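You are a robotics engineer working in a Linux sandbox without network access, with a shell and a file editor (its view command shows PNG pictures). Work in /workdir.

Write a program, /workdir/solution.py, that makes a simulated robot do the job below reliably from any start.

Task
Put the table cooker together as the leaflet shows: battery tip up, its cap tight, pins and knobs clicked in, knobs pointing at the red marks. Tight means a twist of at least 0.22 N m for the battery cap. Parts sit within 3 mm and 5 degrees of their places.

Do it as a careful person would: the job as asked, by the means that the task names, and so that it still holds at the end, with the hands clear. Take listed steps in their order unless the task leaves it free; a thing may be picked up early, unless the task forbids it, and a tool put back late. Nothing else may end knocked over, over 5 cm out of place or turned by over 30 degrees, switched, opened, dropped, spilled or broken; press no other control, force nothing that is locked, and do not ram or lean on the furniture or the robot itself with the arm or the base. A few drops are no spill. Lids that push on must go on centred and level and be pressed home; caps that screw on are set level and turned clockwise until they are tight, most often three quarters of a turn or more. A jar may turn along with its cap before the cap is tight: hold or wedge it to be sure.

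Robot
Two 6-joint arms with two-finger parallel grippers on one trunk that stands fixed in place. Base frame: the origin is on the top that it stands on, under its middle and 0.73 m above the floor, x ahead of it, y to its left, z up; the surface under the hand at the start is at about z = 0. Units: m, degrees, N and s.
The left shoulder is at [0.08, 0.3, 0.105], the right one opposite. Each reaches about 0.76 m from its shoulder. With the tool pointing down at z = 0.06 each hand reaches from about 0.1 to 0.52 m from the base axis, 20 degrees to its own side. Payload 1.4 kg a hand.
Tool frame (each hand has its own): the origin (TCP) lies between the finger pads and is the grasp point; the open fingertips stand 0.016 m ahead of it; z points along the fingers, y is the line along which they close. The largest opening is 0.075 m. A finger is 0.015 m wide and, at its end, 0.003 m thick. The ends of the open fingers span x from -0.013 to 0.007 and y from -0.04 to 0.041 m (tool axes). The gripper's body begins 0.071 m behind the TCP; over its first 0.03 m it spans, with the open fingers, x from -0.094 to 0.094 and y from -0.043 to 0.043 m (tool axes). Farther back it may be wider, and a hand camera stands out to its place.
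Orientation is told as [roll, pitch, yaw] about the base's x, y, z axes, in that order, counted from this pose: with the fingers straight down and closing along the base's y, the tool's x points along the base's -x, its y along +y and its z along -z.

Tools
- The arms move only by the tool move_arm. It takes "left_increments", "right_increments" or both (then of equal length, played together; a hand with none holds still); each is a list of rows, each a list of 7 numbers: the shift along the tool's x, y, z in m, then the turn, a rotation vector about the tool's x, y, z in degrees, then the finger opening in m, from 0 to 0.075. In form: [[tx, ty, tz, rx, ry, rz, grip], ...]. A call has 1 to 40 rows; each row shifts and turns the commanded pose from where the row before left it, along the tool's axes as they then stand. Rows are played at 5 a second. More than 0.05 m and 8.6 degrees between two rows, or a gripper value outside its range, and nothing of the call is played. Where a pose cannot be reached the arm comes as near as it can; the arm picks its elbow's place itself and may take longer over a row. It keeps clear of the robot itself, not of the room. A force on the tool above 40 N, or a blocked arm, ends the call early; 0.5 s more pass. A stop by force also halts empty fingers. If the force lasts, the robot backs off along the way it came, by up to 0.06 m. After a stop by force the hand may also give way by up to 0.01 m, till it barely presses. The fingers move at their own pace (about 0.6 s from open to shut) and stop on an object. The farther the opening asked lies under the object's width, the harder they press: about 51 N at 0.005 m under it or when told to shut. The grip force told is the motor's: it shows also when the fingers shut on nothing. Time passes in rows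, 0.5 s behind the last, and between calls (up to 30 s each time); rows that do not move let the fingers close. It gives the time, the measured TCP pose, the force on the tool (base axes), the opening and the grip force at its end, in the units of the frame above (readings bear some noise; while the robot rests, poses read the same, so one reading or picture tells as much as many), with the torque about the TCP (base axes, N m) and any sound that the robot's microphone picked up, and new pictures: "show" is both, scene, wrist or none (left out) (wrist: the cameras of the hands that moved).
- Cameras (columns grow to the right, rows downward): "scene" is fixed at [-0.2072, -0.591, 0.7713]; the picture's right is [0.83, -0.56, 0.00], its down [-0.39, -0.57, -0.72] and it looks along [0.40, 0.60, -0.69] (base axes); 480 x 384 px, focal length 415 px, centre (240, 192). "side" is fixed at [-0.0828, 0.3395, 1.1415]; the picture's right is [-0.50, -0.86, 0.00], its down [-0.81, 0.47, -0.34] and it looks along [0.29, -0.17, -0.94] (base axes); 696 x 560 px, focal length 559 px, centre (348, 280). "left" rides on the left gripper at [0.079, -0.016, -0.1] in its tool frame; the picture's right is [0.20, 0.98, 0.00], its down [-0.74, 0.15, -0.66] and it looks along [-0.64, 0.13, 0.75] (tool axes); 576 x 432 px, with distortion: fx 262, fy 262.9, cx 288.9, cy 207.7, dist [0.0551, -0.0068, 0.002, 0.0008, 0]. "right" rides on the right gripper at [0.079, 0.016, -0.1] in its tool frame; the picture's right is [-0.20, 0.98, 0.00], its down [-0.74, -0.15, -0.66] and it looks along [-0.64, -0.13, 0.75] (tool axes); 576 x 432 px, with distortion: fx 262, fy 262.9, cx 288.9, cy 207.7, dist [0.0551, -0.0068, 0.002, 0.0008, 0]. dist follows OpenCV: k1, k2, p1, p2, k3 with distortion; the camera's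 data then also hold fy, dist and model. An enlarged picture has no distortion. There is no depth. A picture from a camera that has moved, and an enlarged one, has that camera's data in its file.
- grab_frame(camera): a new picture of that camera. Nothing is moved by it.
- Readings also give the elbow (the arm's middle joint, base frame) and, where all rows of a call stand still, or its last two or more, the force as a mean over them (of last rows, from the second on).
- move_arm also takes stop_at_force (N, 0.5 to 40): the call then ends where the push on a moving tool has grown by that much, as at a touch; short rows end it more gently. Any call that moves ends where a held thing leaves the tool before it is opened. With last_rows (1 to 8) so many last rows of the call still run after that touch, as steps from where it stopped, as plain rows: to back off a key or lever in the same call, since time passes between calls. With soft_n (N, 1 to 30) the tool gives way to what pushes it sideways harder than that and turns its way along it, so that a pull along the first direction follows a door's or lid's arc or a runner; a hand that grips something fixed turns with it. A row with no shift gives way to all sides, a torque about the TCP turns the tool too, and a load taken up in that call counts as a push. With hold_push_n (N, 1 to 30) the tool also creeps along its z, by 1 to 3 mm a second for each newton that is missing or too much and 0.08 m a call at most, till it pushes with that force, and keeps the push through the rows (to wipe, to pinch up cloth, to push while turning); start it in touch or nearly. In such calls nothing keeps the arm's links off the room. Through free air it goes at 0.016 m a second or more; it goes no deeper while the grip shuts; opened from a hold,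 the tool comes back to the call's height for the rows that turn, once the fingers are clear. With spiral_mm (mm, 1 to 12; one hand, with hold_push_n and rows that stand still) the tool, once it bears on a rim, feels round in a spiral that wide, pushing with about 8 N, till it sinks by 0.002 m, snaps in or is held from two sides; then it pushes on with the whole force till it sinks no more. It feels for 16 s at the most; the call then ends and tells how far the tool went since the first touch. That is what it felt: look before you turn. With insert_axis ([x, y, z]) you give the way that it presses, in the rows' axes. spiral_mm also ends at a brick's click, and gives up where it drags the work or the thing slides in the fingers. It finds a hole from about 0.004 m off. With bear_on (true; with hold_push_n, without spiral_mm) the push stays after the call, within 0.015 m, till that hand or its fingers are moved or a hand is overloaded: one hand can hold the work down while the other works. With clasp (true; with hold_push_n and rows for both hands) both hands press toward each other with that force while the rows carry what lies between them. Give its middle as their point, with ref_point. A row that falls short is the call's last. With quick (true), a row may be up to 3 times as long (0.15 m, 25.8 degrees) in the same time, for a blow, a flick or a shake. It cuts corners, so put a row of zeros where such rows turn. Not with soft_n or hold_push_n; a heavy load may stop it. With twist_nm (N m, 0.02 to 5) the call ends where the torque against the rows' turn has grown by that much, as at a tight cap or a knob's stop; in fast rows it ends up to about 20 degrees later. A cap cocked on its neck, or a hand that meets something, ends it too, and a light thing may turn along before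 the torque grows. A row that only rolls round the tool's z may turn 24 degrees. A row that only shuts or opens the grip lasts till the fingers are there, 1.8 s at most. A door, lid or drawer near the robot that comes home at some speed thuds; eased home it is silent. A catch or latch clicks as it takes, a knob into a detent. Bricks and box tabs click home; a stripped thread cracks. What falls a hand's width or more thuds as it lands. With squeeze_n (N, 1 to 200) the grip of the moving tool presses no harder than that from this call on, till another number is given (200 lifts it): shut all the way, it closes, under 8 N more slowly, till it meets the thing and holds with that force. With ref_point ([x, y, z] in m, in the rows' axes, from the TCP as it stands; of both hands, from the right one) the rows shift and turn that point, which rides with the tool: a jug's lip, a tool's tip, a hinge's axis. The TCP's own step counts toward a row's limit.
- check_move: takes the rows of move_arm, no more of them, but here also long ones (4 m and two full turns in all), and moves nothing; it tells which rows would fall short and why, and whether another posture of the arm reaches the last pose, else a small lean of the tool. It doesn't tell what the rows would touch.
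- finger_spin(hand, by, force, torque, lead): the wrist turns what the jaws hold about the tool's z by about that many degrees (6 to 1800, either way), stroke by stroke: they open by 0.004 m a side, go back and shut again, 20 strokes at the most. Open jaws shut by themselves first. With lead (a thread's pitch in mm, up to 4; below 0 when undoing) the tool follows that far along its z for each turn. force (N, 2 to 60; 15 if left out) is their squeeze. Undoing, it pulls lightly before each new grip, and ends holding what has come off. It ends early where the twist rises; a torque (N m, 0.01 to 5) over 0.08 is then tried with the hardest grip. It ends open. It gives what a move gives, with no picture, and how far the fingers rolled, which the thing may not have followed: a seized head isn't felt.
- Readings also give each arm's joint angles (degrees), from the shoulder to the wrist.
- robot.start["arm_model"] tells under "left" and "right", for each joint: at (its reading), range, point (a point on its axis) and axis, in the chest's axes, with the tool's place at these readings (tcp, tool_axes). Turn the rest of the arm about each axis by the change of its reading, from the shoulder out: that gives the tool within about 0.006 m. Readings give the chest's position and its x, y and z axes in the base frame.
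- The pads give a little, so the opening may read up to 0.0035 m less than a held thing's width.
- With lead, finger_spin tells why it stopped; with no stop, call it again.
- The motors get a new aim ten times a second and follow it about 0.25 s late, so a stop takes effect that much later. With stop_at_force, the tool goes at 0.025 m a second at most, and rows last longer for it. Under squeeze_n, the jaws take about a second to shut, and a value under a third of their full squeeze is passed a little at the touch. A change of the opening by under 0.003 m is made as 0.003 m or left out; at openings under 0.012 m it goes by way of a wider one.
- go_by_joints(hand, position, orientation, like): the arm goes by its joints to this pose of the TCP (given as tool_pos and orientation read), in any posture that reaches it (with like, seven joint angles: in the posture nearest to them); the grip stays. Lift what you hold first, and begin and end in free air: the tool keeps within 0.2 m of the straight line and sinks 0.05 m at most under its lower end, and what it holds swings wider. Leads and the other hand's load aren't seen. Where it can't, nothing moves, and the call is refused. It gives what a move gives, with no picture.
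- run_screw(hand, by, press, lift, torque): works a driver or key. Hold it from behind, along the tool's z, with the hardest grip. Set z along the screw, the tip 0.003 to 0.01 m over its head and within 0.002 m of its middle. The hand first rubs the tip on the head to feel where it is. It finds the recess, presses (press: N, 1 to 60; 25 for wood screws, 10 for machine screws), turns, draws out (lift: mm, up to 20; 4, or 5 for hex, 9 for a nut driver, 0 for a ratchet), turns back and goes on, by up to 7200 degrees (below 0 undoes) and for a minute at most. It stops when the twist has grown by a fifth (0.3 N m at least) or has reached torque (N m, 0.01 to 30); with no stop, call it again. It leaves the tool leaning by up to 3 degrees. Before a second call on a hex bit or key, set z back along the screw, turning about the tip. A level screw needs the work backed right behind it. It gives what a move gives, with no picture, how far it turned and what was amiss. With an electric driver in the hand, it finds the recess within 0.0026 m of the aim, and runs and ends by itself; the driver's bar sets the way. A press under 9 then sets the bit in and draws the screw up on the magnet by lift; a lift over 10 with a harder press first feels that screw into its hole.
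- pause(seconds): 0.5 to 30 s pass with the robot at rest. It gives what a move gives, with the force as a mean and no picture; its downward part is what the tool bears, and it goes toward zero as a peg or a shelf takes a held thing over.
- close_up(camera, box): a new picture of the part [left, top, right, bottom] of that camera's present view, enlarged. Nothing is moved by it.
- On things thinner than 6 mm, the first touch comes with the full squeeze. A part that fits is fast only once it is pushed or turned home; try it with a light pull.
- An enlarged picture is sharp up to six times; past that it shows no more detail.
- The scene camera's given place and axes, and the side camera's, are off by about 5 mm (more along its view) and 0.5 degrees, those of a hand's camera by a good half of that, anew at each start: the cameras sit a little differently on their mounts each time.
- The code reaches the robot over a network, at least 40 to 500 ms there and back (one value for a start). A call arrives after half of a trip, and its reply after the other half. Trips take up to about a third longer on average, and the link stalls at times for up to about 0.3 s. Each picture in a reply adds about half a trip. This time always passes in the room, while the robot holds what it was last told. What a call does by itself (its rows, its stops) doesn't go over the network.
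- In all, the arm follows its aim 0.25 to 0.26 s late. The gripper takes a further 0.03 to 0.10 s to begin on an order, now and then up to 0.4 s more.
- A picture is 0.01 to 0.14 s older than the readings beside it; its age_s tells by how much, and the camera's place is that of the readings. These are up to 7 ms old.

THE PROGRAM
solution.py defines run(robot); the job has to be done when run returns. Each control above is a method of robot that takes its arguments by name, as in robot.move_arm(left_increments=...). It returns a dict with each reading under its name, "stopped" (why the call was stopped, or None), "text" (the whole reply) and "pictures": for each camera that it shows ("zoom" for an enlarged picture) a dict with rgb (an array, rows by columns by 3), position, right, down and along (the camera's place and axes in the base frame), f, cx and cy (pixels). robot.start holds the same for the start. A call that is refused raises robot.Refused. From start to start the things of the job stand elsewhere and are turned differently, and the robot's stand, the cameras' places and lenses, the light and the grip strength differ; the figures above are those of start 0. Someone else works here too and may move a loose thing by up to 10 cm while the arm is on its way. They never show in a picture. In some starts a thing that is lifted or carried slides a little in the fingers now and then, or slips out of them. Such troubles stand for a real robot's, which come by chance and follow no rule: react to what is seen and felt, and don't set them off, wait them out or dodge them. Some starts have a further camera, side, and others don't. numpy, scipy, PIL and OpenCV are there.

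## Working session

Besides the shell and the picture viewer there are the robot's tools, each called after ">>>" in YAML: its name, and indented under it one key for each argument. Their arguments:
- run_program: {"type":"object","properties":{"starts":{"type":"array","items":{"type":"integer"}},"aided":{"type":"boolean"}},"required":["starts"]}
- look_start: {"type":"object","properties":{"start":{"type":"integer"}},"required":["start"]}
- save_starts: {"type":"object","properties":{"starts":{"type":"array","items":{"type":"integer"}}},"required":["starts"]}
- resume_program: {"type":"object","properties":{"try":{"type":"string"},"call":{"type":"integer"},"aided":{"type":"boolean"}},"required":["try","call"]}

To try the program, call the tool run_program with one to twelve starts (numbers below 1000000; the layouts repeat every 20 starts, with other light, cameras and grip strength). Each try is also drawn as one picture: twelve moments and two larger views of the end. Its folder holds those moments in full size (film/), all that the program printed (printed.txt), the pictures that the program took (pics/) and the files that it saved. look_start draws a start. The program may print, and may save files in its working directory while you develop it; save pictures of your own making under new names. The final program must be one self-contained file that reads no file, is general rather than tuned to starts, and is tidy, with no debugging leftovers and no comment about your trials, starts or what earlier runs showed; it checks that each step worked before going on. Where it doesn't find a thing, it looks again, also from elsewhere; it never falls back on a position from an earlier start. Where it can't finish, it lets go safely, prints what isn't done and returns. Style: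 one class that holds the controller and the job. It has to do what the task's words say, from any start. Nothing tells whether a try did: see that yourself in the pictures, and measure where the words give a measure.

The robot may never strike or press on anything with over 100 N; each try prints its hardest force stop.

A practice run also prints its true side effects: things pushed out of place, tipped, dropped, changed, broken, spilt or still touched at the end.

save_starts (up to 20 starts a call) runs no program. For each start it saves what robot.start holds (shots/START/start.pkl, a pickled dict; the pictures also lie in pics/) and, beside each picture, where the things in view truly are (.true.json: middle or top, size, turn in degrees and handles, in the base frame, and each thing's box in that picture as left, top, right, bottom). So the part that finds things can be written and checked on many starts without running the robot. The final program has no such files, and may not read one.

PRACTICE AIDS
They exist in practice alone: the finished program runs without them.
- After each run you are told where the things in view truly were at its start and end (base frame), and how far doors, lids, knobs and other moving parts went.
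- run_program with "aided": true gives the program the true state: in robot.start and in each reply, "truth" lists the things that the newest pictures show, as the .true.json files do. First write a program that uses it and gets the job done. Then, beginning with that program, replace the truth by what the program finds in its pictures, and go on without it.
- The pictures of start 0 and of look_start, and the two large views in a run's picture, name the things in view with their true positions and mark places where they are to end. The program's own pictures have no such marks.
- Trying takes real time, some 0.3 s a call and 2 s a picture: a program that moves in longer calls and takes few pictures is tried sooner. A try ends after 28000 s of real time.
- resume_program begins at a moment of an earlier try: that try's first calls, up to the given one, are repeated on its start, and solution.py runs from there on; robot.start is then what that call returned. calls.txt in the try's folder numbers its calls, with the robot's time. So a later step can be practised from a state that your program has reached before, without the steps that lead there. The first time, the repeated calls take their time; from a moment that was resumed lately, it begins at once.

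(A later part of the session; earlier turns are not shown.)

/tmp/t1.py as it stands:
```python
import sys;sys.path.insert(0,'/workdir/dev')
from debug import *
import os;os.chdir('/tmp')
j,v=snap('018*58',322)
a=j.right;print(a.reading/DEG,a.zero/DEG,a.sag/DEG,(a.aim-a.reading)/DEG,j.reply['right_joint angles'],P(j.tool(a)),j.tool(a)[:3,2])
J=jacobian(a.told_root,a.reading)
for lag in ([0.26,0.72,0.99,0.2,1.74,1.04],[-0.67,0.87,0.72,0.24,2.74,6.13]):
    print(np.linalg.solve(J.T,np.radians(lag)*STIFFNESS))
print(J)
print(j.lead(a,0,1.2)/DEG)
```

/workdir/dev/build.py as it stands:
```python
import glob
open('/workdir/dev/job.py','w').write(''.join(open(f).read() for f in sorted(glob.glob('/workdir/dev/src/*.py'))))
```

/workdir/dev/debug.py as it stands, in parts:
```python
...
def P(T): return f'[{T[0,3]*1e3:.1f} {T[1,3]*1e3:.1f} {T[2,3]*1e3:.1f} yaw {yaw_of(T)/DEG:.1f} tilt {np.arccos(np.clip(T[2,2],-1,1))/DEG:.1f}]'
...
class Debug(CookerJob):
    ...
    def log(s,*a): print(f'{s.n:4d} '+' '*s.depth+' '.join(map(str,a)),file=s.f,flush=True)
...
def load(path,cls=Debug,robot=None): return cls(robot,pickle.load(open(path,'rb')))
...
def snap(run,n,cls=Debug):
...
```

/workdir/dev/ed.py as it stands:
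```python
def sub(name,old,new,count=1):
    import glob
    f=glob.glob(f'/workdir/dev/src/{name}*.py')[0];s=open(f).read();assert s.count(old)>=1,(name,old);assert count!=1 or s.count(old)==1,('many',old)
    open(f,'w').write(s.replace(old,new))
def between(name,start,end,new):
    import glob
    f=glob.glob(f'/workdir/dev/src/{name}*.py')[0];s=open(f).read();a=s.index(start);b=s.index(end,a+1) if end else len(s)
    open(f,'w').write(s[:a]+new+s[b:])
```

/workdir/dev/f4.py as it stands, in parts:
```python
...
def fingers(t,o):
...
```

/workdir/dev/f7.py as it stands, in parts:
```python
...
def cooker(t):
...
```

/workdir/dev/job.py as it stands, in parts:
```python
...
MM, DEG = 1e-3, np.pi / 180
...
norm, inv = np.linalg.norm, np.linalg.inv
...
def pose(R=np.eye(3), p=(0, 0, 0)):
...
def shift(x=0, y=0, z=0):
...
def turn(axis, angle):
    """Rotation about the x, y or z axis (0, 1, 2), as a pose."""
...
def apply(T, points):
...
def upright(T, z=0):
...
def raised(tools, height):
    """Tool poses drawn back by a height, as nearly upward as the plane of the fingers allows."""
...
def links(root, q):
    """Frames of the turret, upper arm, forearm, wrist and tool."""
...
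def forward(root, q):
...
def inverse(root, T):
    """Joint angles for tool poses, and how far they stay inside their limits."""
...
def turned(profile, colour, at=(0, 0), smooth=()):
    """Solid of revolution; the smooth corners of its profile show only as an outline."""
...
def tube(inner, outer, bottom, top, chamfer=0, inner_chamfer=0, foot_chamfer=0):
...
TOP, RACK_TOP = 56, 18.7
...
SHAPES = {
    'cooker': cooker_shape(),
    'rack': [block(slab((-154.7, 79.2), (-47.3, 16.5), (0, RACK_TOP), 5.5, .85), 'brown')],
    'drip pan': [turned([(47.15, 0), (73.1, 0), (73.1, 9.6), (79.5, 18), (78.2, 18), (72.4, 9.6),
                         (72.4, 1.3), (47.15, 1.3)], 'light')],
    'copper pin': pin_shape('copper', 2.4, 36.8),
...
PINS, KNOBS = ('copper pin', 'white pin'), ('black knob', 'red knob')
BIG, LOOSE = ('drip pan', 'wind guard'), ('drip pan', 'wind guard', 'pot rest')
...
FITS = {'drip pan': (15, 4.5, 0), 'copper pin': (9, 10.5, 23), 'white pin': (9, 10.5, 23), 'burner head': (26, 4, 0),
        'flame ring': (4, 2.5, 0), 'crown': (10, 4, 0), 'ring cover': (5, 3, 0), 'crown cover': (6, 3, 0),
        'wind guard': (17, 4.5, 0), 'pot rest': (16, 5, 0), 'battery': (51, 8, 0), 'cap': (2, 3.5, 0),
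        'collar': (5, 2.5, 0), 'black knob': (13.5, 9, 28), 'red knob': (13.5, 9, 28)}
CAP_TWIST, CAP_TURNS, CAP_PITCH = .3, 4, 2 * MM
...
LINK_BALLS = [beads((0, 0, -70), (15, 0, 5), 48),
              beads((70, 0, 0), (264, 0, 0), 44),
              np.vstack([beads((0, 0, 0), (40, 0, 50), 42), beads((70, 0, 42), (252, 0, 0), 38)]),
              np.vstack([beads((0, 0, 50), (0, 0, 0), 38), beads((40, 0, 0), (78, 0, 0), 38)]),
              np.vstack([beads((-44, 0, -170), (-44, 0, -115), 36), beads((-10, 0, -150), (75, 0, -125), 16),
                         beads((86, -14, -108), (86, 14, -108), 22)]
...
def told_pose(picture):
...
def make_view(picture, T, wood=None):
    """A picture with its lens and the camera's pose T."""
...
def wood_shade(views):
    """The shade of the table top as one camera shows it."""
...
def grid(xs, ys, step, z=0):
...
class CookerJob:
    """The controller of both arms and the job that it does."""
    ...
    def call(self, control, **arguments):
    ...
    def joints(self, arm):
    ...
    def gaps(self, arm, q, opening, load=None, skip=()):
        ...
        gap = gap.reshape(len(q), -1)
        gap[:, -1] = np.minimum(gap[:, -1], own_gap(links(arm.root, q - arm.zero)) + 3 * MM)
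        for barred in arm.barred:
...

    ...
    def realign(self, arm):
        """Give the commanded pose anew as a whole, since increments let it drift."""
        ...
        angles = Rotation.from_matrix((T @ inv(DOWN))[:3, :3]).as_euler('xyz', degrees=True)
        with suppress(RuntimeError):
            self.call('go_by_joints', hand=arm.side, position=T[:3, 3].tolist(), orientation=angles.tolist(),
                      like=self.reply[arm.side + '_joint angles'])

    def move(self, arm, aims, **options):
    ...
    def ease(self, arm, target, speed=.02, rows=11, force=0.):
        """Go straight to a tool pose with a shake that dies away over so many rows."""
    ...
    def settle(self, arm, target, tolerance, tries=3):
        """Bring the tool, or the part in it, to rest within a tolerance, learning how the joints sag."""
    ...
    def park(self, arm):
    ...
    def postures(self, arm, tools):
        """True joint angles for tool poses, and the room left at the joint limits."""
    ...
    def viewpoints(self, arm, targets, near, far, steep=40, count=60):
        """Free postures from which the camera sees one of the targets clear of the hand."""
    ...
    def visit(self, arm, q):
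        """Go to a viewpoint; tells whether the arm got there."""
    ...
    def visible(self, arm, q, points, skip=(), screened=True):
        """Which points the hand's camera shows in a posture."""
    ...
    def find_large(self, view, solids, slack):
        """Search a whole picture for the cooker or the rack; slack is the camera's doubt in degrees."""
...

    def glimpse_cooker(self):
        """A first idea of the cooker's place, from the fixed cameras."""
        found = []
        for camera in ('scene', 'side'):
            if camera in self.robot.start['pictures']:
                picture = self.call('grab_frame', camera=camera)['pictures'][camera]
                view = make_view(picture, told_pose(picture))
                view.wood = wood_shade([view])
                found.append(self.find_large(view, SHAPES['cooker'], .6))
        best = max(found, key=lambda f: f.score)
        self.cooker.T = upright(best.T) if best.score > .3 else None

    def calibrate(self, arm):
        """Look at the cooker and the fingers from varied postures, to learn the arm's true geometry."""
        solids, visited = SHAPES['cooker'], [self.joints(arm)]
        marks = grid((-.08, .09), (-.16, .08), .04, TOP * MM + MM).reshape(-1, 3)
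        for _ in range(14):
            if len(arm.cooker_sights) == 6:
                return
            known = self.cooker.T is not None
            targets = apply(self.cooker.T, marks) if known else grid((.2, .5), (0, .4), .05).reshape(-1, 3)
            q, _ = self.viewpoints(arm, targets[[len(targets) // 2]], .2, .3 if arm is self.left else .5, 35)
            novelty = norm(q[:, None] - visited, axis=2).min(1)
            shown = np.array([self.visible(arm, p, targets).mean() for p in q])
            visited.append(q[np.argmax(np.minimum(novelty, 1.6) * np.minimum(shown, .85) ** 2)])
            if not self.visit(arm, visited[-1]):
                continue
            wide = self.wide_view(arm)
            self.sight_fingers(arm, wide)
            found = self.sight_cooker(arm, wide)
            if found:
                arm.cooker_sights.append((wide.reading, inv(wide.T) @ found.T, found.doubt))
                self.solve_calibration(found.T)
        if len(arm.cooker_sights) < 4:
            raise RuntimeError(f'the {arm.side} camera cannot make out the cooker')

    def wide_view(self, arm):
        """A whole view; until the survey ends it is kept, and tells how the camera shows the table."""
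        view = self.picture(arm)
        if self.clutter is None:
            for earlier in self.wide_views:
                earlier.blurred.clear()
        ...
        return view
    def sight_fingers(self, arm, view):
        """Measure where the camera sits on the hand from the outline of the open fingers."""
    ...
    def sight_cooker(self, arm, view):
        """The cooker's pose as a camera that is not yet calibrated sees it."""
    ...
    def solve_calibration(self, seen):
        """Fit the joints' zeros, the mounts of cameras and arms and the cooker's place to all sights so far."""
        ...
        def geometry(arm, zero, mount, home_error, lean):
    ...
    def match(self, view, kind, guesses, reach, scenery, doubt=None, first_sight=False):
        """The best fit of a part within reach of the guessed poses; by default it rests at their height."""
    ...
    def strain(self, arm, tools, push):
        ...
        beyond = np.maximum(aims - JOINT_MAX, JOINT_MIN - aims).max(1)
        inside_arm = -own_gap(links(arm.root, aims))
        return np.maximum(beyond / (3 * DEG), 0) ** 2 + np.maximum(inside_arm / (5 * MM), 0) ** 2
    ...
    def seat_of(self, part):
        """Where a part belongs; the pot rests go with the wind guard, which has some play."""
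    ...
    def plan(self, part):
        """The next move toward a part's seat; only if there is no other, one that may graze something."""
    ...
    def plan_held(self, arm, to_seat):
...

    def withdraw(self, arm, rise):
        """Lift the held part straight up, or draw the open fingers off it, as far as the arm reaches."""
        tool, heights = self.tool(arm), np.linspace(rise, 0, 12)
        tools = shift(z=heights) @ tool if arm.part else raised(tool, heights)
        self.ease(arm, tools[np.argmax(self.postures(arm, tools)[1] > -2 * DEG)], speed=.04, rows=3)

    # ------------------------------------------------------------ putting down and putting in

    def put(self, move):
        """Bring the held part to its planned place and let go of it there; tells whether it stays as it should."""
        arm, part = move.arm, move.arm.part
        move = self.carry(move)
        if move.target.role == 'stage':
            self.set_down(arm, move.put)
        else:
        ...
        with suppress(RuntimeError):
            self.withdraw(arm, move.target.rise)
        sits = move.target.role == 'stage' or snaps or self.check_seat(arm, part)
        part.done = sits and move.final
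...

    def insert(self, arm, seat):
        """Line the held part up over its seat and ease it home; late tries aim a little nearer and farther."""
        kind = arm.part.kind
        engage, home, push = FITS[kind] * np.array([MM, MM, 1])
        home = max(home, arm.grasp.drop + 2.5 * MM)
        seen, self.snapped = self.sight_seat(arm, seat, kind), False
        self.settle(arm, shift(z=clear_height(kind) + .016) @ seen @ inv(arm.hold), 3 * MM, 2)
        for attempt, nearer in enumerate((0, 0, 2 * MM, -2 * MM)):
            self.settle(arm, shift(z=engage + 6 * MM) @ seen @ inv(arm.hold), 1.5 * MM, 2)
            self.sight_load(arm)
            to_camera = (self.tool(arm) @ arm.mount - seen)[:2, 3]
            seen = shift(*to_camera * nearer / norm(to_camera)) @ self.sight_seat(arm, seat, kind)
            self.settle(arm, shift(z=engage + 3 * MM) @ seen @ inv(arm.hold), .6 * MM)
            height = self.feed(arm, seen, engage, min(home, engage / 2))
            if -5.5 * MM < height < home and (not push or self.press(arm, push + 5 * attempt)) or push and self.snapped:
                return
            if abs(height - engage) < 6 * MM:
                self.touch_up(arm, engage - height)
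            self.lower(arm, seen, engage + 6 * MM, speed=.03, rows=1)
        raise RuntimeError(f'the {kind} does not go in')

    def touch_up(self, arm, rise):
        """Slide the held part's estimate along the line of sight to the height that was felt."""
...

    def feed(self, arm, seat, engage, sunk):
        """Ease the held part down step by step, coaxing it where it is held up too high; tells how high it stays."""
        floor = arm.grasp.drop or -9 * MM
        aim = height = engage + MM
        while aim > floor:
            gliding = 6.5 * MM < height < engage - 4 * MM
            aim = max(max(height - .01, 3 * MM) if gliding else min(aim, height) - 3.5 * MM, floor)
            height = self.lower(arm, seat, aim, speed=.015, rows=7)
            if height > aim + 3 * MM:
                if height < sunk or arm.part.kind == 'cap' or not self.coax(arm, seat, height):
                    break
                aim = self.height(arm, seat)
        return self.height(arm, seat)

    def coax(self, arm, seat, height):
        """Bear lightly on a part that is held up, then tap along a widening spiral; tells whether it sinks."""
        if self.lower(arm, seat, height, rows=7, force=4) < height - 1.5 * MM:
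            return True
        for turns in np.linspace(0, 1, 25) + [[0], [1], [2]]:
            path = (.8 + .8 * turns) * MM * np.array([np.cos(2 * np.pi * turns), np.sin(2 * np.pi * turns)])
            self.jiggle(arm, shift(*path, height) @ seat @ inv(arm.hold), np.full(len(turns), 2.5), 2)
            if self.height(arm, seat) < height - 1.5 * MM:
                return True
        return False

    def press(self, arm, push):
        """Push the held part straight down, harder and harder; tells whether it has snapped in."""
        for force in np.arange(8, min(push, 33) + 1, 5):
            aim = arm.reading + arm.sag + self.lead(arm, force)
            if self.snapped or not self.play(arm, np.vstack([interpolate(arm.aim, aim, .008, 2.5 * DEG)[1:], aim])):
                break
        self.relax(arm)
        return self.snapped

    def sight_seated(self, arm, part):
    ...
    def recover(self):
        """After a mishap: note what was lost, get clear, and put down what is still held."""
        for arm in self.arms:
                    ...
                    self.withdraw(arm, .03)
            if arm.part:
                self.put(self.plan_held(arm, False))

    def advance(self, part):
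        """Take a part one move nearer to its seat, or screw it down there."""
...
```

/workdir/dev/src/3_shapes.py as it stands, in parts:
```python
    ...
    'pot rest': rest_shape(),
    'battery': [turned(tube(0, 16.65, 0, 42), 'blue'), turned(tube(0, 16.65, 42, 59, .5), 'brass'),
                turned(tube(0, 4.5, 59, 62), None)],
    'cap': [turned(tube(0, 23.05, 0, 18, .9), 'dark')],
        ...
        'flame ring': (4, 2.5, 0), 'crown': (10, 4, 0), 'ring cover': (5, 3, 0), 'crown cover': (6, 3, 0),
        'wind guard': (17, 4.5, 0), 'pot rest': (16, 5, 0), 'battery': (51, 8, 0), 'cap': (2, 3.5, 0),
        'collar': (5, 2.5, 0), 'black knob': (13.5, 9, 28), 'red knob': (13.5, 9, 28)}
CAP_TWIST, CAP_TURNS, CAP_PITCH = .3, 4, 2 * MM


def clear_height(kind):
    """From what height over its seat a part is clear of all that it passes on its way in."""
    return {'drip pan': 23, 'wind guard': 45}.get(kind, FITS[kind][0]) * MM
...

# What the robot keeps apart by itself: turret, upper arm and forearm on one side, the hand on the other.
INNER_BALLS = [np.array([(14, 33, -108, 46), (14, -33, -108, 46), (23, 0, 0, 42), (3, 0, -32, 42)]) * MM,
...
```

```bash
cd /workdir/dev; cp -r src src_v024; python - <<'EOF'
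from ed import *
# battery
sub('3',"""    'battery': [turned(tube(0, 16.65, 0, 42), 'blue'), turned(tube(0, 16.65, 42, 59, .5), 'brass'),
                turned(tube(0, 4.5, 59, 62), None)],""","""    'battery': [turned(tube(0, 16.5, 0, 41.6), 'blue'), turned(tube(0, 16.5, 41.6, 58.5, .5), 'brass'),
                turned(tube(0, 4.5, 58.5, 61), None)],""")
sub('3',"'battery': (51, 8, 0)","'battery': (52.5, 16, 0)")
sub('3',"CAP_TWIST, CAP_TURNS, CAP_PITCH = .3, 4, 2 * MM\n","""CAP_TWIST, CAP_TURNS, CAP_PITCH = .3, 4, 2 * MM
# Where a part that is held up is tried next: toward the camera, and across that way.
PROBES = np.array([(sign * x, sign * y, 0) for x, y in ((1.6, 0), (.8, 1.4), (-.8, 1.4), (3.2, 0), (2.4, 1.4),
                                                        (-2.4, 1.4)) for sign in (1, -1)] + [(0, 0, 0)]) * MM
""")
between('9b',"    def insert(self, arm, seat):","    def touch_up(",'''    def insert(self, arm, seat):
        """Line the held part up over its seat and ease it home."""
        kind = arm.part.kind
        engage, home, push = FITS[kind] * np.array([MM, MM, 1])
        home = max(home, arm.grasp.drop + 2.5 * MM)
        seen, self.snapped = self.sight_seat(arm, seat, kind), False
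        self.settle(arm, shift(z=clear_height(kind) + .016) @ seen @ inv(arm.hold), 3 * MM, 2)
        for attempt in range(3):
            self.settle(arm, shift(z=engage + 6 * MM) @ seen @ inv(arm.hold), 1.5 * MM, 2)
            self.sight_load(arm)
            seen = self.sight_seat(arm, seat, kind)
            self.settle(arm, shift(z=engage + 3 * MM) @ seen @ inv(arm.hold), .6 * MM)
            height = self.feed(arm, seen, engage, min(home, engage / 2))
            if -5.5 * MM < height < home and (not push or self.press(arm, push + 5 * attempt)) or push and self.snapped:
                return
            if abs(height - engage) < 6 * MM and kind not in PINS:
                self.touch_up(arm, engage - height)
            self.withdraw(arm, engage + 8 * MM - height)
            self.realign(arm)
        raise RuntimeError(f'the {kind} does not go in')

''')
between('9b',"    def feed(self, arm, seat, engage, sunk):","    def press(",'''    def feed(self, arm, seat, engage, sunk):
        """Ease the held part down step by step, coaxing it where it is held up too high; tells how high it stays."""
        kind, floor = arm.part.kind, arm.grasp.drop or -9 * MM
        aim = height = engage + MM
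        coaxings = 0 if kind == 'cap' else 3
        for _ in range(16):
            gliding = 6.5 * MM < height < engage - 4 * MM
            aim = max(max(height - .01, 3 * MM) if gliding else min(aim, height) - 3.5 * MM, floor)
            height = self.lower(arm, seat, aim, speed=.015, rows=7)
            if height > aim + (MM if kind in PINS else 3 * MM):
                way_in = self.coax(arm, seat, height) if coaxings and height > sunk else None
                if way_in is None or kind in PINS:
                    break
                seat, aim, coaxings = way_in, self.height(arm, seat), coaxings - 1
            if aim <= floor:
                break
        return self.height(arm, seat)

    def coax(self, arm, seat, height):
        """Bear lightly on a part that is held up, then try it round about; gives the place where it sinks, or None."""
        borne = self.lower(arm, seat, height, rows=7, force=4)
        if borne < height - 1.7 * MM:
            return seat
        x, y = (self.tool(arm) @ arm.mount - seat)[:2, 3]
        for place in pose(p=apply(turn(2, np.arctan2(y, x)), PROBES)) @ seat:
            self.lower(arm, place, height + 2 * MM, rows=5)
            if self.lower(arm, place, height - 2.5 * MM, rows=7) < height - 1.5 * MM:
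                return place
            # A pin's socket is sprung, and gives way only under some force.
            if arm.part.kind in PINS and self.lower(arm, place, height, rows=7, force=4) < borne - MM:
                return place
        return None

''')
between('9b',"    def withdraw(self, arm, rise):","    # ------------------------------------------------------------ putting down",'''    def withdraw(self, arm, rise):
        """Draw the open fingers off a part, or lift it straight up; one that holds fast is left where it is."""
        tool, heights, part = self.tool(arm), np.linspace(rise, 0, 12), arm.part
        tools = shift(z=heights) @ tool if part else raised(tool, heights)
        goal = tools[np.argmax(self.postures(arm, tools)[1] > -2 * DEG)]
        with suppress(RuntimeError):
            self.ease(arm, goal, speed=.04, rows=3)
        if part and norm((goal - self.tool(arm))[:3, 3]) > .015:
            self.let_go(arm)
            part.T = self.tool(arm) @ arm.hold
            part.done = part.kind in PINS + KNOBS and sits_right(part.kind, self.seat_of(part), part.T)
            raise RuntimeError(f'the {part.name} is caught')

''')
sub('9b',"""        with suppress(RuntimeError):
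            self.withdraw(arm, move.target.rise)
""","""        self.withdraw(arm, move.target.rise)
""")
EOF
cat > t2.py <<'EOF'
# lag after picking, from snaps
from debug import *
import glob,re,collections
R=collections.defaultdict(list)
for d in sorted(glob.glob('/workdir/runs/024_start*')):
    L=open(d+'/log.txt').read().split('\n');inpick=False
    for l in L:
        if '> pick' in l: inpick=True
        m=re.match(r'\s*(\d+)\s+match (.*) v(\d+)',l)
        if inpick and 'load change' in l:
            n=int(l.split()[0]);inpick=False
            try: st,v=pickle.load(open(d+f'/snap/{n:04d}.pkl','rb'))
            except Exception: continue
            for a in st['arms']:
                if a.part: R[a.part.kind].append(norm((forward(a.root,a.aim+a.zero-a.sag)-forward(a.root,a.reading+a.zero))[:3,3])*1e3)
for k,v in R.items(): print(k,len(v),np.sort(v)[-5:])
EOF
python t2.py
```

```text
drip pan 11 [5.05 8.61 8.96 9.76 9.84]
copper pin 22 [4.26 4.73 5.57 5.66 5.79]
white pin 24 [4.16 4.28 4.7  5.98 6.05]
burner head 8 [2.84 2.9  3.89 4.39 4.64]
flame ring 21 [4.49 4.91 5.18 5.31 6.65]
crown 8 [2.56 2.85 3.16 3.9  4.52]
ring cover 9 [3.14 3.29 3.53 3.83 6.21]
crown cover 13 [4.23 4.48 6.19 8.68 8.96]
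wind guard 10 [15.16 18.17 18.27 21.23 23.03]
pot rest 29 [2.89 3.1  3.17 4.03 4.6 ]
battery 12 [4.48 4.77 5.82 6.22 6.76]
cap 8 [1.34 1.52 2.   4.6  6.68]
collar 10 [2.36 2.67 2.76 2.97 4.19]
black knob 7 [1.12 1.74 2.25 3.4  4.09]
red knob 6 [0.74 1.45 2.64 2.88 3.09]
```

```bash
cd /workdir/dev; python - <<'EOF'
from ed import *
sub('9b',"""            self.withdraw(arm, engage + 8 * MM - height)
            self.realign(arm)""","""            self.lower(arm, seen, engage + 6 * MM, speed=.03, rows=1)
            self.realign(arm)""")
sub('9b',"""        if part and norm((goal - self.tool(arm))[:3, 3]) > .015:
            self.let_go(arm)
            part.T = self.tool(arm) @ arm.hold
            part.done = part.kind in PINS + KNOBS and sits_right(part.kind, self.seat_of(part), part.T)
""","""        if part and norm((goal - self.tool(arm))[:3, 3]) > (.035 if part.kind in BIG else .015):
            self.let_go(arm)
            part.T = self.tool(arm) @ arm.hold
            part.done = part.kind in PINS + KNOBS and sits_right(part.kind, self.seat_of(part), part.T)
            self.withdraw(arm, rise)
""")
between('7',"    def glimpse_cooker(self):","    def calibrate(",'''    def glimpse_cooker(self):
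        """A first idea of the cooker's place, from the fixed cameras, with the arms as they were and as they are."""
        found = []
        for camera in sorted({'scene', 'side'} & set(self.robot.start['pictures'])):
            for reply in self.robot.start, self.call('grab_frame', camera=camera):
                view = make_view(reply['pictures'][camera], told_pose(reply['pictures'][camera]))
                view.wood = wood_shade([view])
                found.append(self.find_large(view, SHAPES['cooker'], .6))
        best = max(found, key=lambda f: f.score)
        self.cooker.T = upright(best.T) if best.score > .3 else None

''')
between('7',"    def calibrate(self, arm):","    def wide_view(",'''    def calibrate(self, arm):
        """Look at the cooker and the fingers from varied postures, to learn the arm's true geometry."""
        visited, marks = [self.joints(arm)], grid((-.08, .09), (-.16, .08), .04, TOP * MM + MM).reshape(-1, 3)
        for _ in range(18):
            if len(arm.cooker_sights) == 6:
                return
            known = self.cooker.T is not None
            targets = apply(self.cooker.T, marks) if known else grid((.2, .5), (0, .4), .05).reshape(-1, 3)
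            q, _ = self.viewpoints(arm, targets[[len(targets) // 2]], .2, .3 if arm is self.left else .5, 35)
            if len(q):
                novelty = norm(q[:, None] - visited, axis=2).min(1)
                shown = np.array([self.visible(arm, p, targets).mean() for p in q])
                visited.append(q[np.argmax(np.minimum(novelty, 1.6) * np.minimum(shown, .85) ** 2)])
                if self.visit(arm, visited[-1]):
                    self.take_sights(arm)
            if not self.left.cooker_sights:
                self.cooker.T = None
        if len(arm.cooker_sights) < 4:
            raise RuntimeError(f'the {arm.side} camera cannot make out the cooker')

    def take_sights(self, arm):
        """Measure the fingers and the cooker from where the hand is, and bring the calibration up to date."""
        wide = self.wide_view(arm)
        self.sight_fingers(arm, wide)
        if found := self.sight_cooker(arm, wide):
            arm.cooker_sights.append((wide.reading, inv(wide.T) @ found.T, found.doubt))
            self.solve_calibration(found.T)

''')
between('3',"# What the robot keeps apart by itself",None,'''# What the robot keeps apart by itself: turret, upper arm and forearm from the hand, and base plate from the fingers.
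INNER_BALLS = [np.array([(14, 33, -108, 46), (14, -33, -108, 46), (23, 0, 0, 42), (3, 0, -32, 42)]) * MM,
               beads((16, 0, 13), (220, 0, 13), 52), LINK_BALLS[2][:-2] - [0, 0, 0, 4 * MM]]
OUTER_BALLS = np.array([(x, sign * y, z, r) for sign in (1, -1) for x, y, z, r in (
    (82, 17, -114, 18), (-2, 52, -60, 13), (-77, 52, -65, 14), (-40, 10, -63, 54), (3, 47, -24, 4),
    (-12, 39, -149, 24), (-44, 0, -160, 36))]) * MM
PLATE_ENDS, FINGER_ENDS = np.array([[(x, y, z, r), (x, -y, z, r)]
                                    for x, y, z, r in ((-3, 87, -75, 47), (-7, 53, 3, 3))]) * MM


def own_gap(q):
    """For postures, the least gap between the hand and the rest of its own arm."""
    def least_gap(outer, inner):
        spans = norm(outer[:, :, None, :3] - inner[:, None, :, :3], axis=3)
        return (spans - outer[..., 3:] - inner[:, None, :, 3]).min((1, 2))

    *frames, tool = links(np.eye(4), q)
    inner = np.concatenate([place_balls(T, balls) for T, balls in zip(frames, INNER_BALLS)], 1)
    return np.minimum(least_gap(place_balls(tool, OUTER_BALLS), inner),
                      least_gap(place_balls(tool, FINGER_ENDS), PLATE_ENDS[None]))
''')
sub('6',"own_gap(links(arm.root, q - arm.zero))","own_gap(q - arm.zero)")
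sub('9a',"-own_gap(links(arm.root, aims))","-own_gap(aims)")
EOF
python build.py; python lint.py; python t1.py; python lg.py 024_start137 540 600 | cut -c1-220 | head -60
```

```text
2540 lines
0 0:10/-17 1:4/-20 2:-0/-20 3:-4/-20 4:-6/-20 5:-6/-20 6:-6/-20 7:-2/-20 8:3/-20 9:6/-20 10:0/-23 11:-3/-28 12:-3/-29 13:-3/-24 14:-3/-20 15:-3/-16 16:-3/-16 17:1/-14 18:6/-13 19:12/-21 29:-3/-33 30:-5/-28 31:-6/-20 32:-6/-20 33:-5/-20 34:-2/-20 35:4/-20
1 0:12/-14 1:13/-14 2:11/-14 3:7/-17 4:4/-32 5:2/-40 6:1/-34 7:2/-40 8:6/-33 9:6/-18 10:1/-24 11:-3/-29 12:-3/-30 13:-3/-25 14:-3/-19 15:-2/-17 16:-1/-19 17:3/-19 18:8/-17 31:-3/-20 32:-3/-17 33:-3/-16 34:-1/-16 35:5/-16
2 0:-2/-18 1:-7/-18 2:-8/-18 3:-13/-18 4:-14/-18 5:-14/-18 6:-10/-18 7:-3/-22 8:3/-22 9:6/-22 10:-1/-22 11:-2/-28 12:-3/-29 13:-3/-24 14:-3/-16 15:-3/-7 16:-2/-3 17:1/-0 18:5/-9 19:10/-25 20:15/-37 28:-1/-42 29:-7/-33 30:-10/-29 31:-14/-22 32:-14/-18 33:-14/-22 34:-7/-22 35:3/-21
4 0:-12/-18 1:-18/-23 2:-18/-18 3:-18/-18 4:-21/-21 5:-18/-18 6:-11/-13 7:-4/-13 8:2/-10 9:6/-14 10:1/-22 11:-1/-28 12:-3/-29 13:-3/-24 14:-3/-17 15:-3/-8 16:-1/2 17:1/1 18:4/-9 19:8/-25 20:12/-40 21:16/-38 27:3/-41 28:-5/-43 29:-12/-33 30:-18/-31 31:-18/-23 32:-21/-20 33:-20/-22 34:-13/-23 35:-10/-23
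6 0:-26/-26 1:-26/-26 2:-30/-26 3:-30/-19 4:-27/-7 5:-20/-6 6:-13/-3 7:-6/0 8:2/-3 9:6/-12 10:2/-20 11:-1/-27 12:-3/-28 13:-3/-25 14:-3/-17 15:-3/-8 16:-2/1 17:0/4 18:2/-7 19:5/-17 20:8/-28 21:11/-32 27:1/-35 28:-5/-32 29:-19/-33 30:-26/-31 31:-30/-26 32:-30/-26 33:-30/-26 34:-20/-26 35:-16/-26
tool [112.0 424.1 65.6 yaw -91.4 tilt 150.9] plate gap 0.04512613036120828
541 > search_round burner head [0.29 0.36 0. ]  | 545 > search arr(200, 304) (burner head) 2  | 550 > search arr(200, 304) (burner head[115.3 416.3 0.0 yaw -0.0 tilt 0.0]) 4  | 550 > search arr(200, 304) (burner head[115
```

```bash
cd /workdir/dev; cat > t3.py <<'EOF'
from debug import *
j,v=snap('024*start137',555);arm=j.left;part=j.parts[3]
j.setbacks={k:[] for k in FITS}
for a in j.arms: a.barred=[];a.reading=a.park-a.zero;a.aim=a.reading
for i in range(3):
    t=time.time();m=j.plan(part)
    print(j.daring,m and (m.arm.side,m.final,round(m.cost,1),np.arccos(-m.grasp.T[2,2])/DEG*np.sign(-m.grasp.T[2,0]),P(m.take),P(m.put)),time.time()-t)
    if not m: break
    T=m.take@m.grasp.T;q=inverse(arm.root,raised(T,np.linspace(0,m.source.rise,5)))[0];print(own_gap(q-arm.zero)*1e3,q[0]/DEG)
    j.setbacks[part.kind].append(T)
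EOF
python t3.py
cat > t4.py <<'EOF'
from debug import *
import json,glob
from PIL import Image
# glimpse on the start pictures of all run-024 starts
for d in sorted(glob.glob('/workdir/runs/024_start*')):
    out=[]
    for f in sorted(glob.glob(d+'/pics/*_s*.png'))[:4]:
        J=json.load(open(f[:-4]+'.json'));pic=dict(J,rgb=np.array(Image.open(f).convert('RGB')))
        v=make_view(pic,told_pose(pic));v.wood=wood_shade([v]);t=time.time()
        b=CookerJob.find_large(None,v,SHAPES['cooker'],.6);out.append(f'{f[-13:-4]} {b.score:.2f} {P(b.T)[:14] if b.score else ""} {time.time()-t:.0f}s')
    cal=[l for l in open(d+'/log.txt') if 'CAL' in l]
    print(d[-3:],' | '.join(out),'=>',cal[-1].split('CAL')[1][:15] if cal else '')
EOF
python t4.py
```

```text
0.0 ('left', True, np.float64(7.9), np.float64(-29.99999999999998), '[115.3 416.3 0.0 yaw 170.0 tilt 0.0]', '[285.8 359.6 61.0 yaw -92.7 tilt 0.0]') 1.4595544338226318
[7.71 6.75 3.94 2.05 1.14] [113.45 -10.17 149.29  58.18  24.62 -52.67]
0.0 ('left', True, np.float64(11.9), np.float64(-29.99999999999998), '[115.3 416.3 0.0 yaw 170.0 tilt 0.0]', '[285.8 359.6 61.0 yaw -92.7 tilt 0.0]') 1.4588468074798584
[7.71 6.75 3.94 2.05 1.14] [113.45 -10.17 149.29  58.18  24.62 -52.67]
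0.0 ('left', True, np.float64(15.9), np.float64(-29.99999999999998), '[115.3 416.3 0.0 yaw 170.0 tilt 0.0]', '[285.8 359.6 61.0 yaw -92.7 tilt 0.0]') 1.462364673614502
[7.71 6.75 3.94 2.05 1.14] [113.45 -10.17 149.29  58.18  24.62 -52.67]
120 000_scene 0.68 [250.5 218.3 0 1s | /000_side 0.58 [250.6 221.3 0 1s | 004_scene 0.44 [248.3 211.9 5 1s | /005_side 0.59 [250.5 221.6 0 1s =>  [256.2 211.4 0
122 000_scene 0.68 [308.1 364.6 2 1s | /000_side 0.45 [319.6 354.0 1 1s | 004_scene 0.69 [308.3 364.6 3 1s | /005_side 0.44 [316.7 354.9 2 1s =>  [326.6 358.1 0
124 000_scene 0.66 [363.7 364.7 6 1s | /000_side 0.79 [364.1 365.4 5 1s | 004_scene 0.65 [363.9 363.8 7 1s | /005_side 0.52 [363.4 365.4 6 1s =>  [366.0 359.7 0
125 000_scene 0.50 [357.7 170.9 - 1s | /000_side 0.57 [364.1 170.4 7 1s | 004_scene 0.26 [660.3 365.7 7 1s | /005_side 0.64 [363.7 170.7 8 1s =>  [368.4 173.2 0
127 000_scene 0.73 [304.8 204.1 8 1s | /000_side 0.69 [304.7 216.6 8 1s | 004_scene 0.74 [304.4 204.5 7 1s | /005_side 0.80 [304.6 216.4 8 1s =>  [311.1 204.1 0
128 000_scene 0.53 [336.1 136.6 3 1s | /000_side 0.42 [341.4 169.7 1 1s | 004_scene 0.50 [336.7 141.3 - 1s | /005_side 0.29 [339.1 167.1 2 1s =>  [336.1 159.1 0
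129 000_scene 0.54 [304.8 162.9 - 1s | /000_side 0.40 [324.8 199.9 1 1s | 004_scene 0.52 [304.2 161.4 - 1s | /005_side 0.40 [324.6 200.5 1 1s =>  [306.3 176.8 0
133 000_scene 0.69 [359.5 357.2 7 1s | /000_side 0.81 [353.0 360.0 6 1s | 004_scene 0.51 [619.9 353.2 - 1s | /005_side 0.80 [353.2 360.0 6 1s =>  [354.2 365.2 0
135 000_scene 0.71 [330.7 176.1 2 1s | /000_side 0.62 [337.0 178.6 1 1s | 004_scene 0.70 [330.6 176.2 2 1s | /005_side 0.71 [337.7 177.3 8 1s =>  [338.2 179.6 0
136 000_scene 0.54 [365.1 380.7 4 1s | /000_side 0.63 [364.8 378.6 2 1s | 004_scene 0.56 [364.5 380.2 5 1s | /005_side 0.57 [363.9 378.6 3 1s =>  [362.9 382.5 0
137 000_scene 0.74 [277.3 368.1 - 1s | /000_side 0.76 [286.3 361.7 3 1s | 004_scene 0.76 [278.1 369.9 - 1s | /005_side 0.75 [287.1 361.2 5 1s =>  [285.8 359.6 0
139 000_scene 0.47 [279.8 204.4 1 1s | /000_side 0.00  1s | 004_scene 0.40 [669.0 354.4 - 1s | /005_side 0.00  1s => 
```

```bash
cd /workdir/dev; python - <<'EOF'
from ed import *
between('7',"    def glimpse_cooker(self):","    def calibrate(",'''    def glimpse_cooker(self):
        """A first idea of the cooker's place within the arms' reach, from the fixed cameras."""
        pictures, finds = self.robot.start['pictures'], []
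        for camera in sorted({'scene', 'side'} & set(pictures)):
            view = make_view(pictures[camera], told_pose(pictures[camera]))
            view.wood = wood_shade([view])
            finds.append(self.find_large(view, SHAPES['cooker'], .6))
        for found in sorted(finds, key=lambda f: f.score):
            if found.score > .3 and norm(found.T[:2, 3]) < .65:
                self.cooker.T = upright(found.T)

''')
sub('9b',"""            if arm.part:
                self.put(self.plan_held(arm, False))
""","""            if arm.part:
                self.put(self.plan_held(arm, False))
            self.park(arm)
""")
sub('9b','"""After a mishap: note what was lost, get clear, and put down what is still held."""','"""After a mishap: note what was lost, get clear, put down what is still held, and draw back."""')
EOF
python build.py; python lint.py; ls /workdir/runs/024_start120 /workdir/runs/024_start120/film; ls /workdir/runs | tail -30; cat /workdir/runs/024_start120/printed.txt | tail -5
```

```text
2541 lines
/workdir/runs/024_start120:
calls.txt
ck_00.pkl
ck_01.pkl
ck_02.pkl
ck_03.pkl
ck_04.pkl
ck_05.pkl
ck_06.pkl
ck_07.pkl
ck_08.pkl
ck_09.pkl
ck_10.pkl
ck_11.pkl
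ck_12.pkl
ck_13.pkl
ck_14.pkl
ck_15.pkl
ck_16.pkl
ck_17.pkl
ck_18.pkl
ck_survey.pkl
film
film.png
log.txt
ov
pics
printed.txt
snap
solution.py

/workdir/runs/024_start120/film:
00_0s.png
01_51s.png
02_114s.png
03_191s.png
04_317s.png
05_493s.png
06_765s.png
07_951s.png
08_1175s.png
09_1447s.png
10_1781s.png
11_2088s.png
022_start104
022_start105
022_start106
022_start107
022_start108
022_start109
023_start103
023_start104
023_start106
023_start110
023_start111
023_start112
023_start114
023_start117
023_start118
023_start79
023_start80
023_start81
024_start120
024_start122
024_start124
024_start125
024_start127
024_start128
024_start129
024_start133
024_start135
024_start136
024_start137
024_start139
not done: [] real 3791
```

View /workdir/runs/024_start120/film.png

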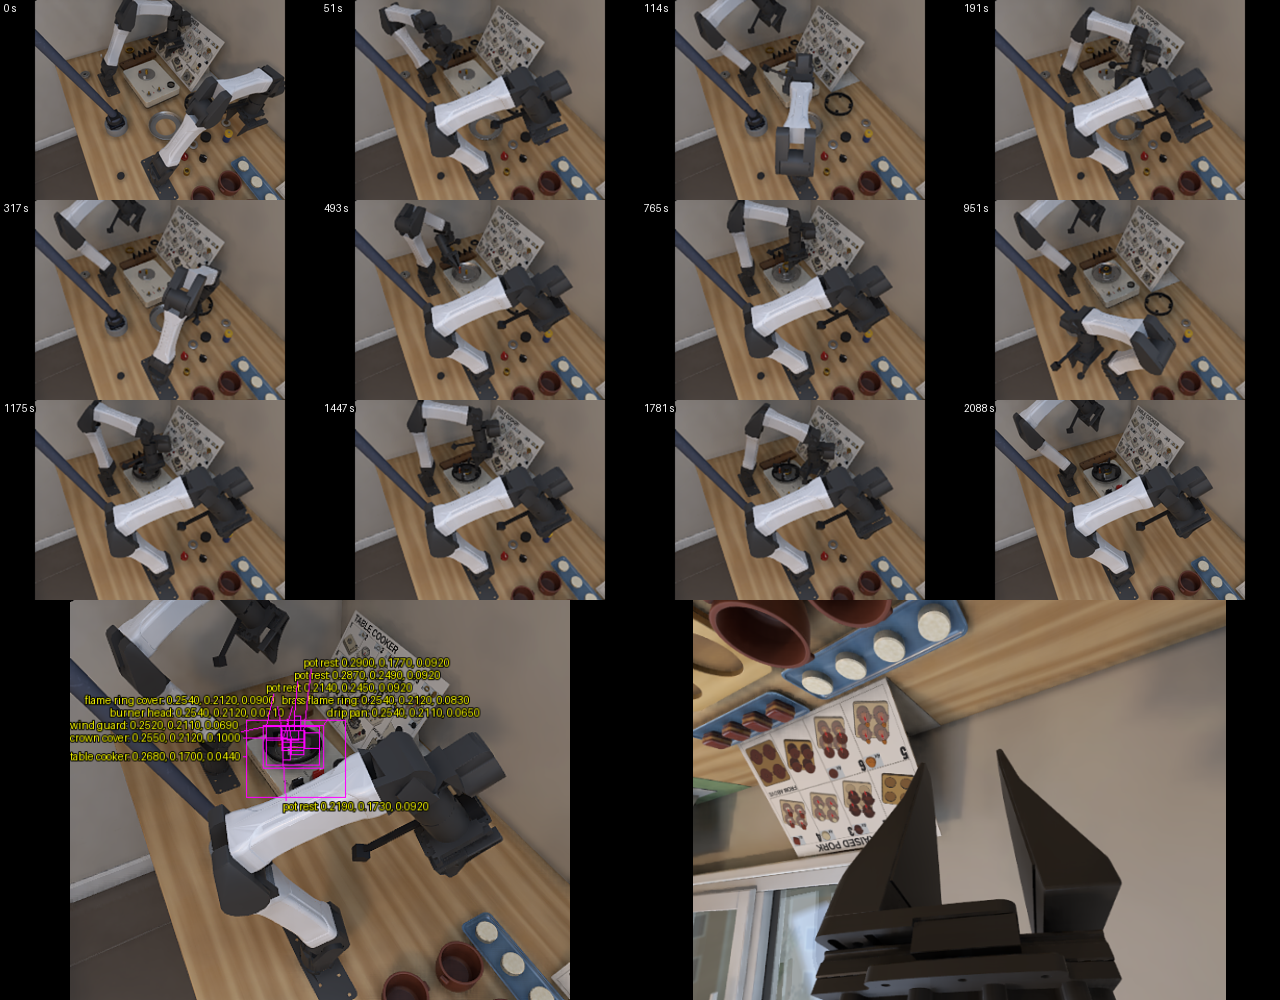

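```bash
cd /workdir/dev; cat ovl.py raw.py; for s in 120 122 125 127 133; do echo $s; grep -E "SEATED.*knob|STROKE" /workdir/runs/024_start$s/log.txt | tail -5 | cut -c1-170; done
```

```text
import sys,glob,cv2;sys.path.insert(0,'/workdir/dev')
from show import sheet
"""ovl.py RUN s:n s:n ..."""
F=[min(glob.glob(f'/workdir/runs/{sys.argv[1]}*start{a.split(":")[0]}/ov/*.jpg'),key=lambda f:abs(int(f[-8:-4])+.1-int(a.split(":")[1]))) for a in sys.argv[2:]];w=576 if len(F)<7 else 432
sheet([cv2.imread(f)[:,:,::-1] for f in F],'/tmp/a.png',min(len(F),1750//w),(w,w*3//4))
import sys,glob;sys.path.insert(0,'/workdir/dev')
from debug import *
from show import sheet
"""raw.py RUN s:n ...: raw snapshots"""
I=[]
for a in sys.argv[2:]:
    s,n=a.split(':');f=min(glob.glob(f'/workdir/runs/{sys.argv[1]}*start{s}/snap/*.pkl'),key=lambda f:abs(int(f[-8:-4])+.1-int(n)))
    I.append(gam(pickle.load(open(f,'rb'))[1].rgb,.55))
w=576 if len(I)<7 else 432
sheet(I,'/tmp/a.png',min(len(I),1750//w),(w,w*3//4))
120
 846     STROKE False turned 139.4 T [0.09, -0.17, -0.04] F [0.3, 0.5, 0.6] q [-40.64  15.5   95.28  63.02  12.8   62.7 ]
 854     STROKE False turned 2.4 T [-0.37, -0.27, -0.15] F [-1.3, 1.0, 0.2] q [-36.92  15.25  95.68  63.43  -6.27 -70.09]
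 861     STROKE False turned 1.0 T [-0.45, -0.52, 0.01] F [-0.8, 0.7, -0.2] q [-36.78  15.44  95.51  63.84  -6.3  -71.69]
 961    SEATED black knob v961 score 0.73 [-0.1 -0.1  1.   0.2  0.9 -0.4]
 999    SEATED red knob v999 score 0.69 [-0.  -0.   0.4  0.6  0.5 -0.2]
122
 785     STROKE False turned 141.2 T [0.11, -0.22, -0.06] F [-0.8, -0.6, -0.1] q [-16.35  12.41  99.02  60.56   9.73  64.24]
 793     STROKE False turned 1.2 T [0.06, 0.0, -0.06] F [0.7, 0.6, -0.6] q [-12.18  12.48  99.01  61.6   -9.29 -70.97]
 800     STROKE False turned 1.7 T [0.01, 0.05, -0.13] F [0.7, 0.6, 0.0] q [-12.3   12.41  98.86  61.69  -9.43 -70.57]
 900    SEATED black knob v900 score 0.80 [ 0.   0.2  1.2 -0.7  0.1 -0.4]
 953    SEATED red knob v953 score 0.70 [ 0.1  0.2  0.9 -0.6 -0.2  0.8]
125
 942     STROKE False turned 108.5 T [-0.08, -0.61, 0.09] F [0.5, -1.3, 1.0] q [-34.24  35.59  66.92  63.35  15.15  43.92]
 950     STROKE False turned 0.8 T [0.52, 0.4, 0.09] F [-2.9, 1.4, -0.3] q [-38.12  37.55  63.35  69.82 -17.6  -64.41]
 957     STROKE False turned 0.7 T [0.48, 0.43, 0.02] F [-2.9, 2.8, 0.1] q [-38.13  37.46  63.51  69.63 -17.76 -64.28]
1114    SEATED black knob v1114 score 0.72 [ 0.9  0.   0.7  0.2 -0.2  0.2]
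1154    SEATED red knob v1154 score 0.75 [ 0.2 -0.   0.2 -0.5 -0.3  0.4]
127
 838     STROKE False turned 142.0 T [0.33, 0.81, 0.02] F [1.1, 0.4, 0.6] q [-37.96  27.65  78.84  70.44  10.07  64.31]
 846     STROKE False turned 1.0 T [0.02, -0.04, -0.03] F [0.5, 1.0, 0.4] q [-34.88  27.88  78.76  71.56  -9.38 -73.11]
 853     STROKE False turned 1.1 T [0.39, 0.47, -0.03] F [1.0, -0.8, 0.2] q [-34.95  27.64  79.04  71.3   -9.32 -72.95]
 962    SEATED black knob v962 score 0.71 [-0.4 -0.1  0.1  0.3  0.8  0.1]
1000    SEATED red knob v1000 score 0.69 [ 0.4  0.4  0.2  0.8 -0.5 -0.2]
133
 840     STROKE True turned 148.1 T [0.01, 0.68, 0.33] F [-2.6, 0.5, 1.4] q [-13.45  21.69  87.41  66.16   9.79  73.97]
 848     STROKE False turned 3.1 T [0.24, 0.65, -0.12] F [1.2, 0.0, 1.7] q [-10.16  21.98  87.75  65.59  -9.65 -67.1 ]
 855     STROKE False turned 2.2 T [0.2, 0.31, -0.14] F [0.6, -0.8, 0.1] q [-10.18  22.37  86.58  66.97 -10.12 -68.41]
 991    SEATED black knob v991 score 0.74 [-0.2 -0.   0.7 -0.8 -0.2 -0.5]
1059    SEATED red knob v1059 score 0.73 [ 0.1  0.4  0.1  0.7 -0.1 -0.3]
```

```bash
cd /workdir/dev; python raw.py 024 120:998 122:952 125:1153 127:999 133:1058 120:999; ls /workdir/start0/pics; ls /workdir/*.png /workdir/dev/*.png 2>/dev/null | head -30
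```

```text
000_left.json
000_left.png
000_right.json
000_right.png
000_scene.json
000_scene.png
000_side.json
000_side.png
```

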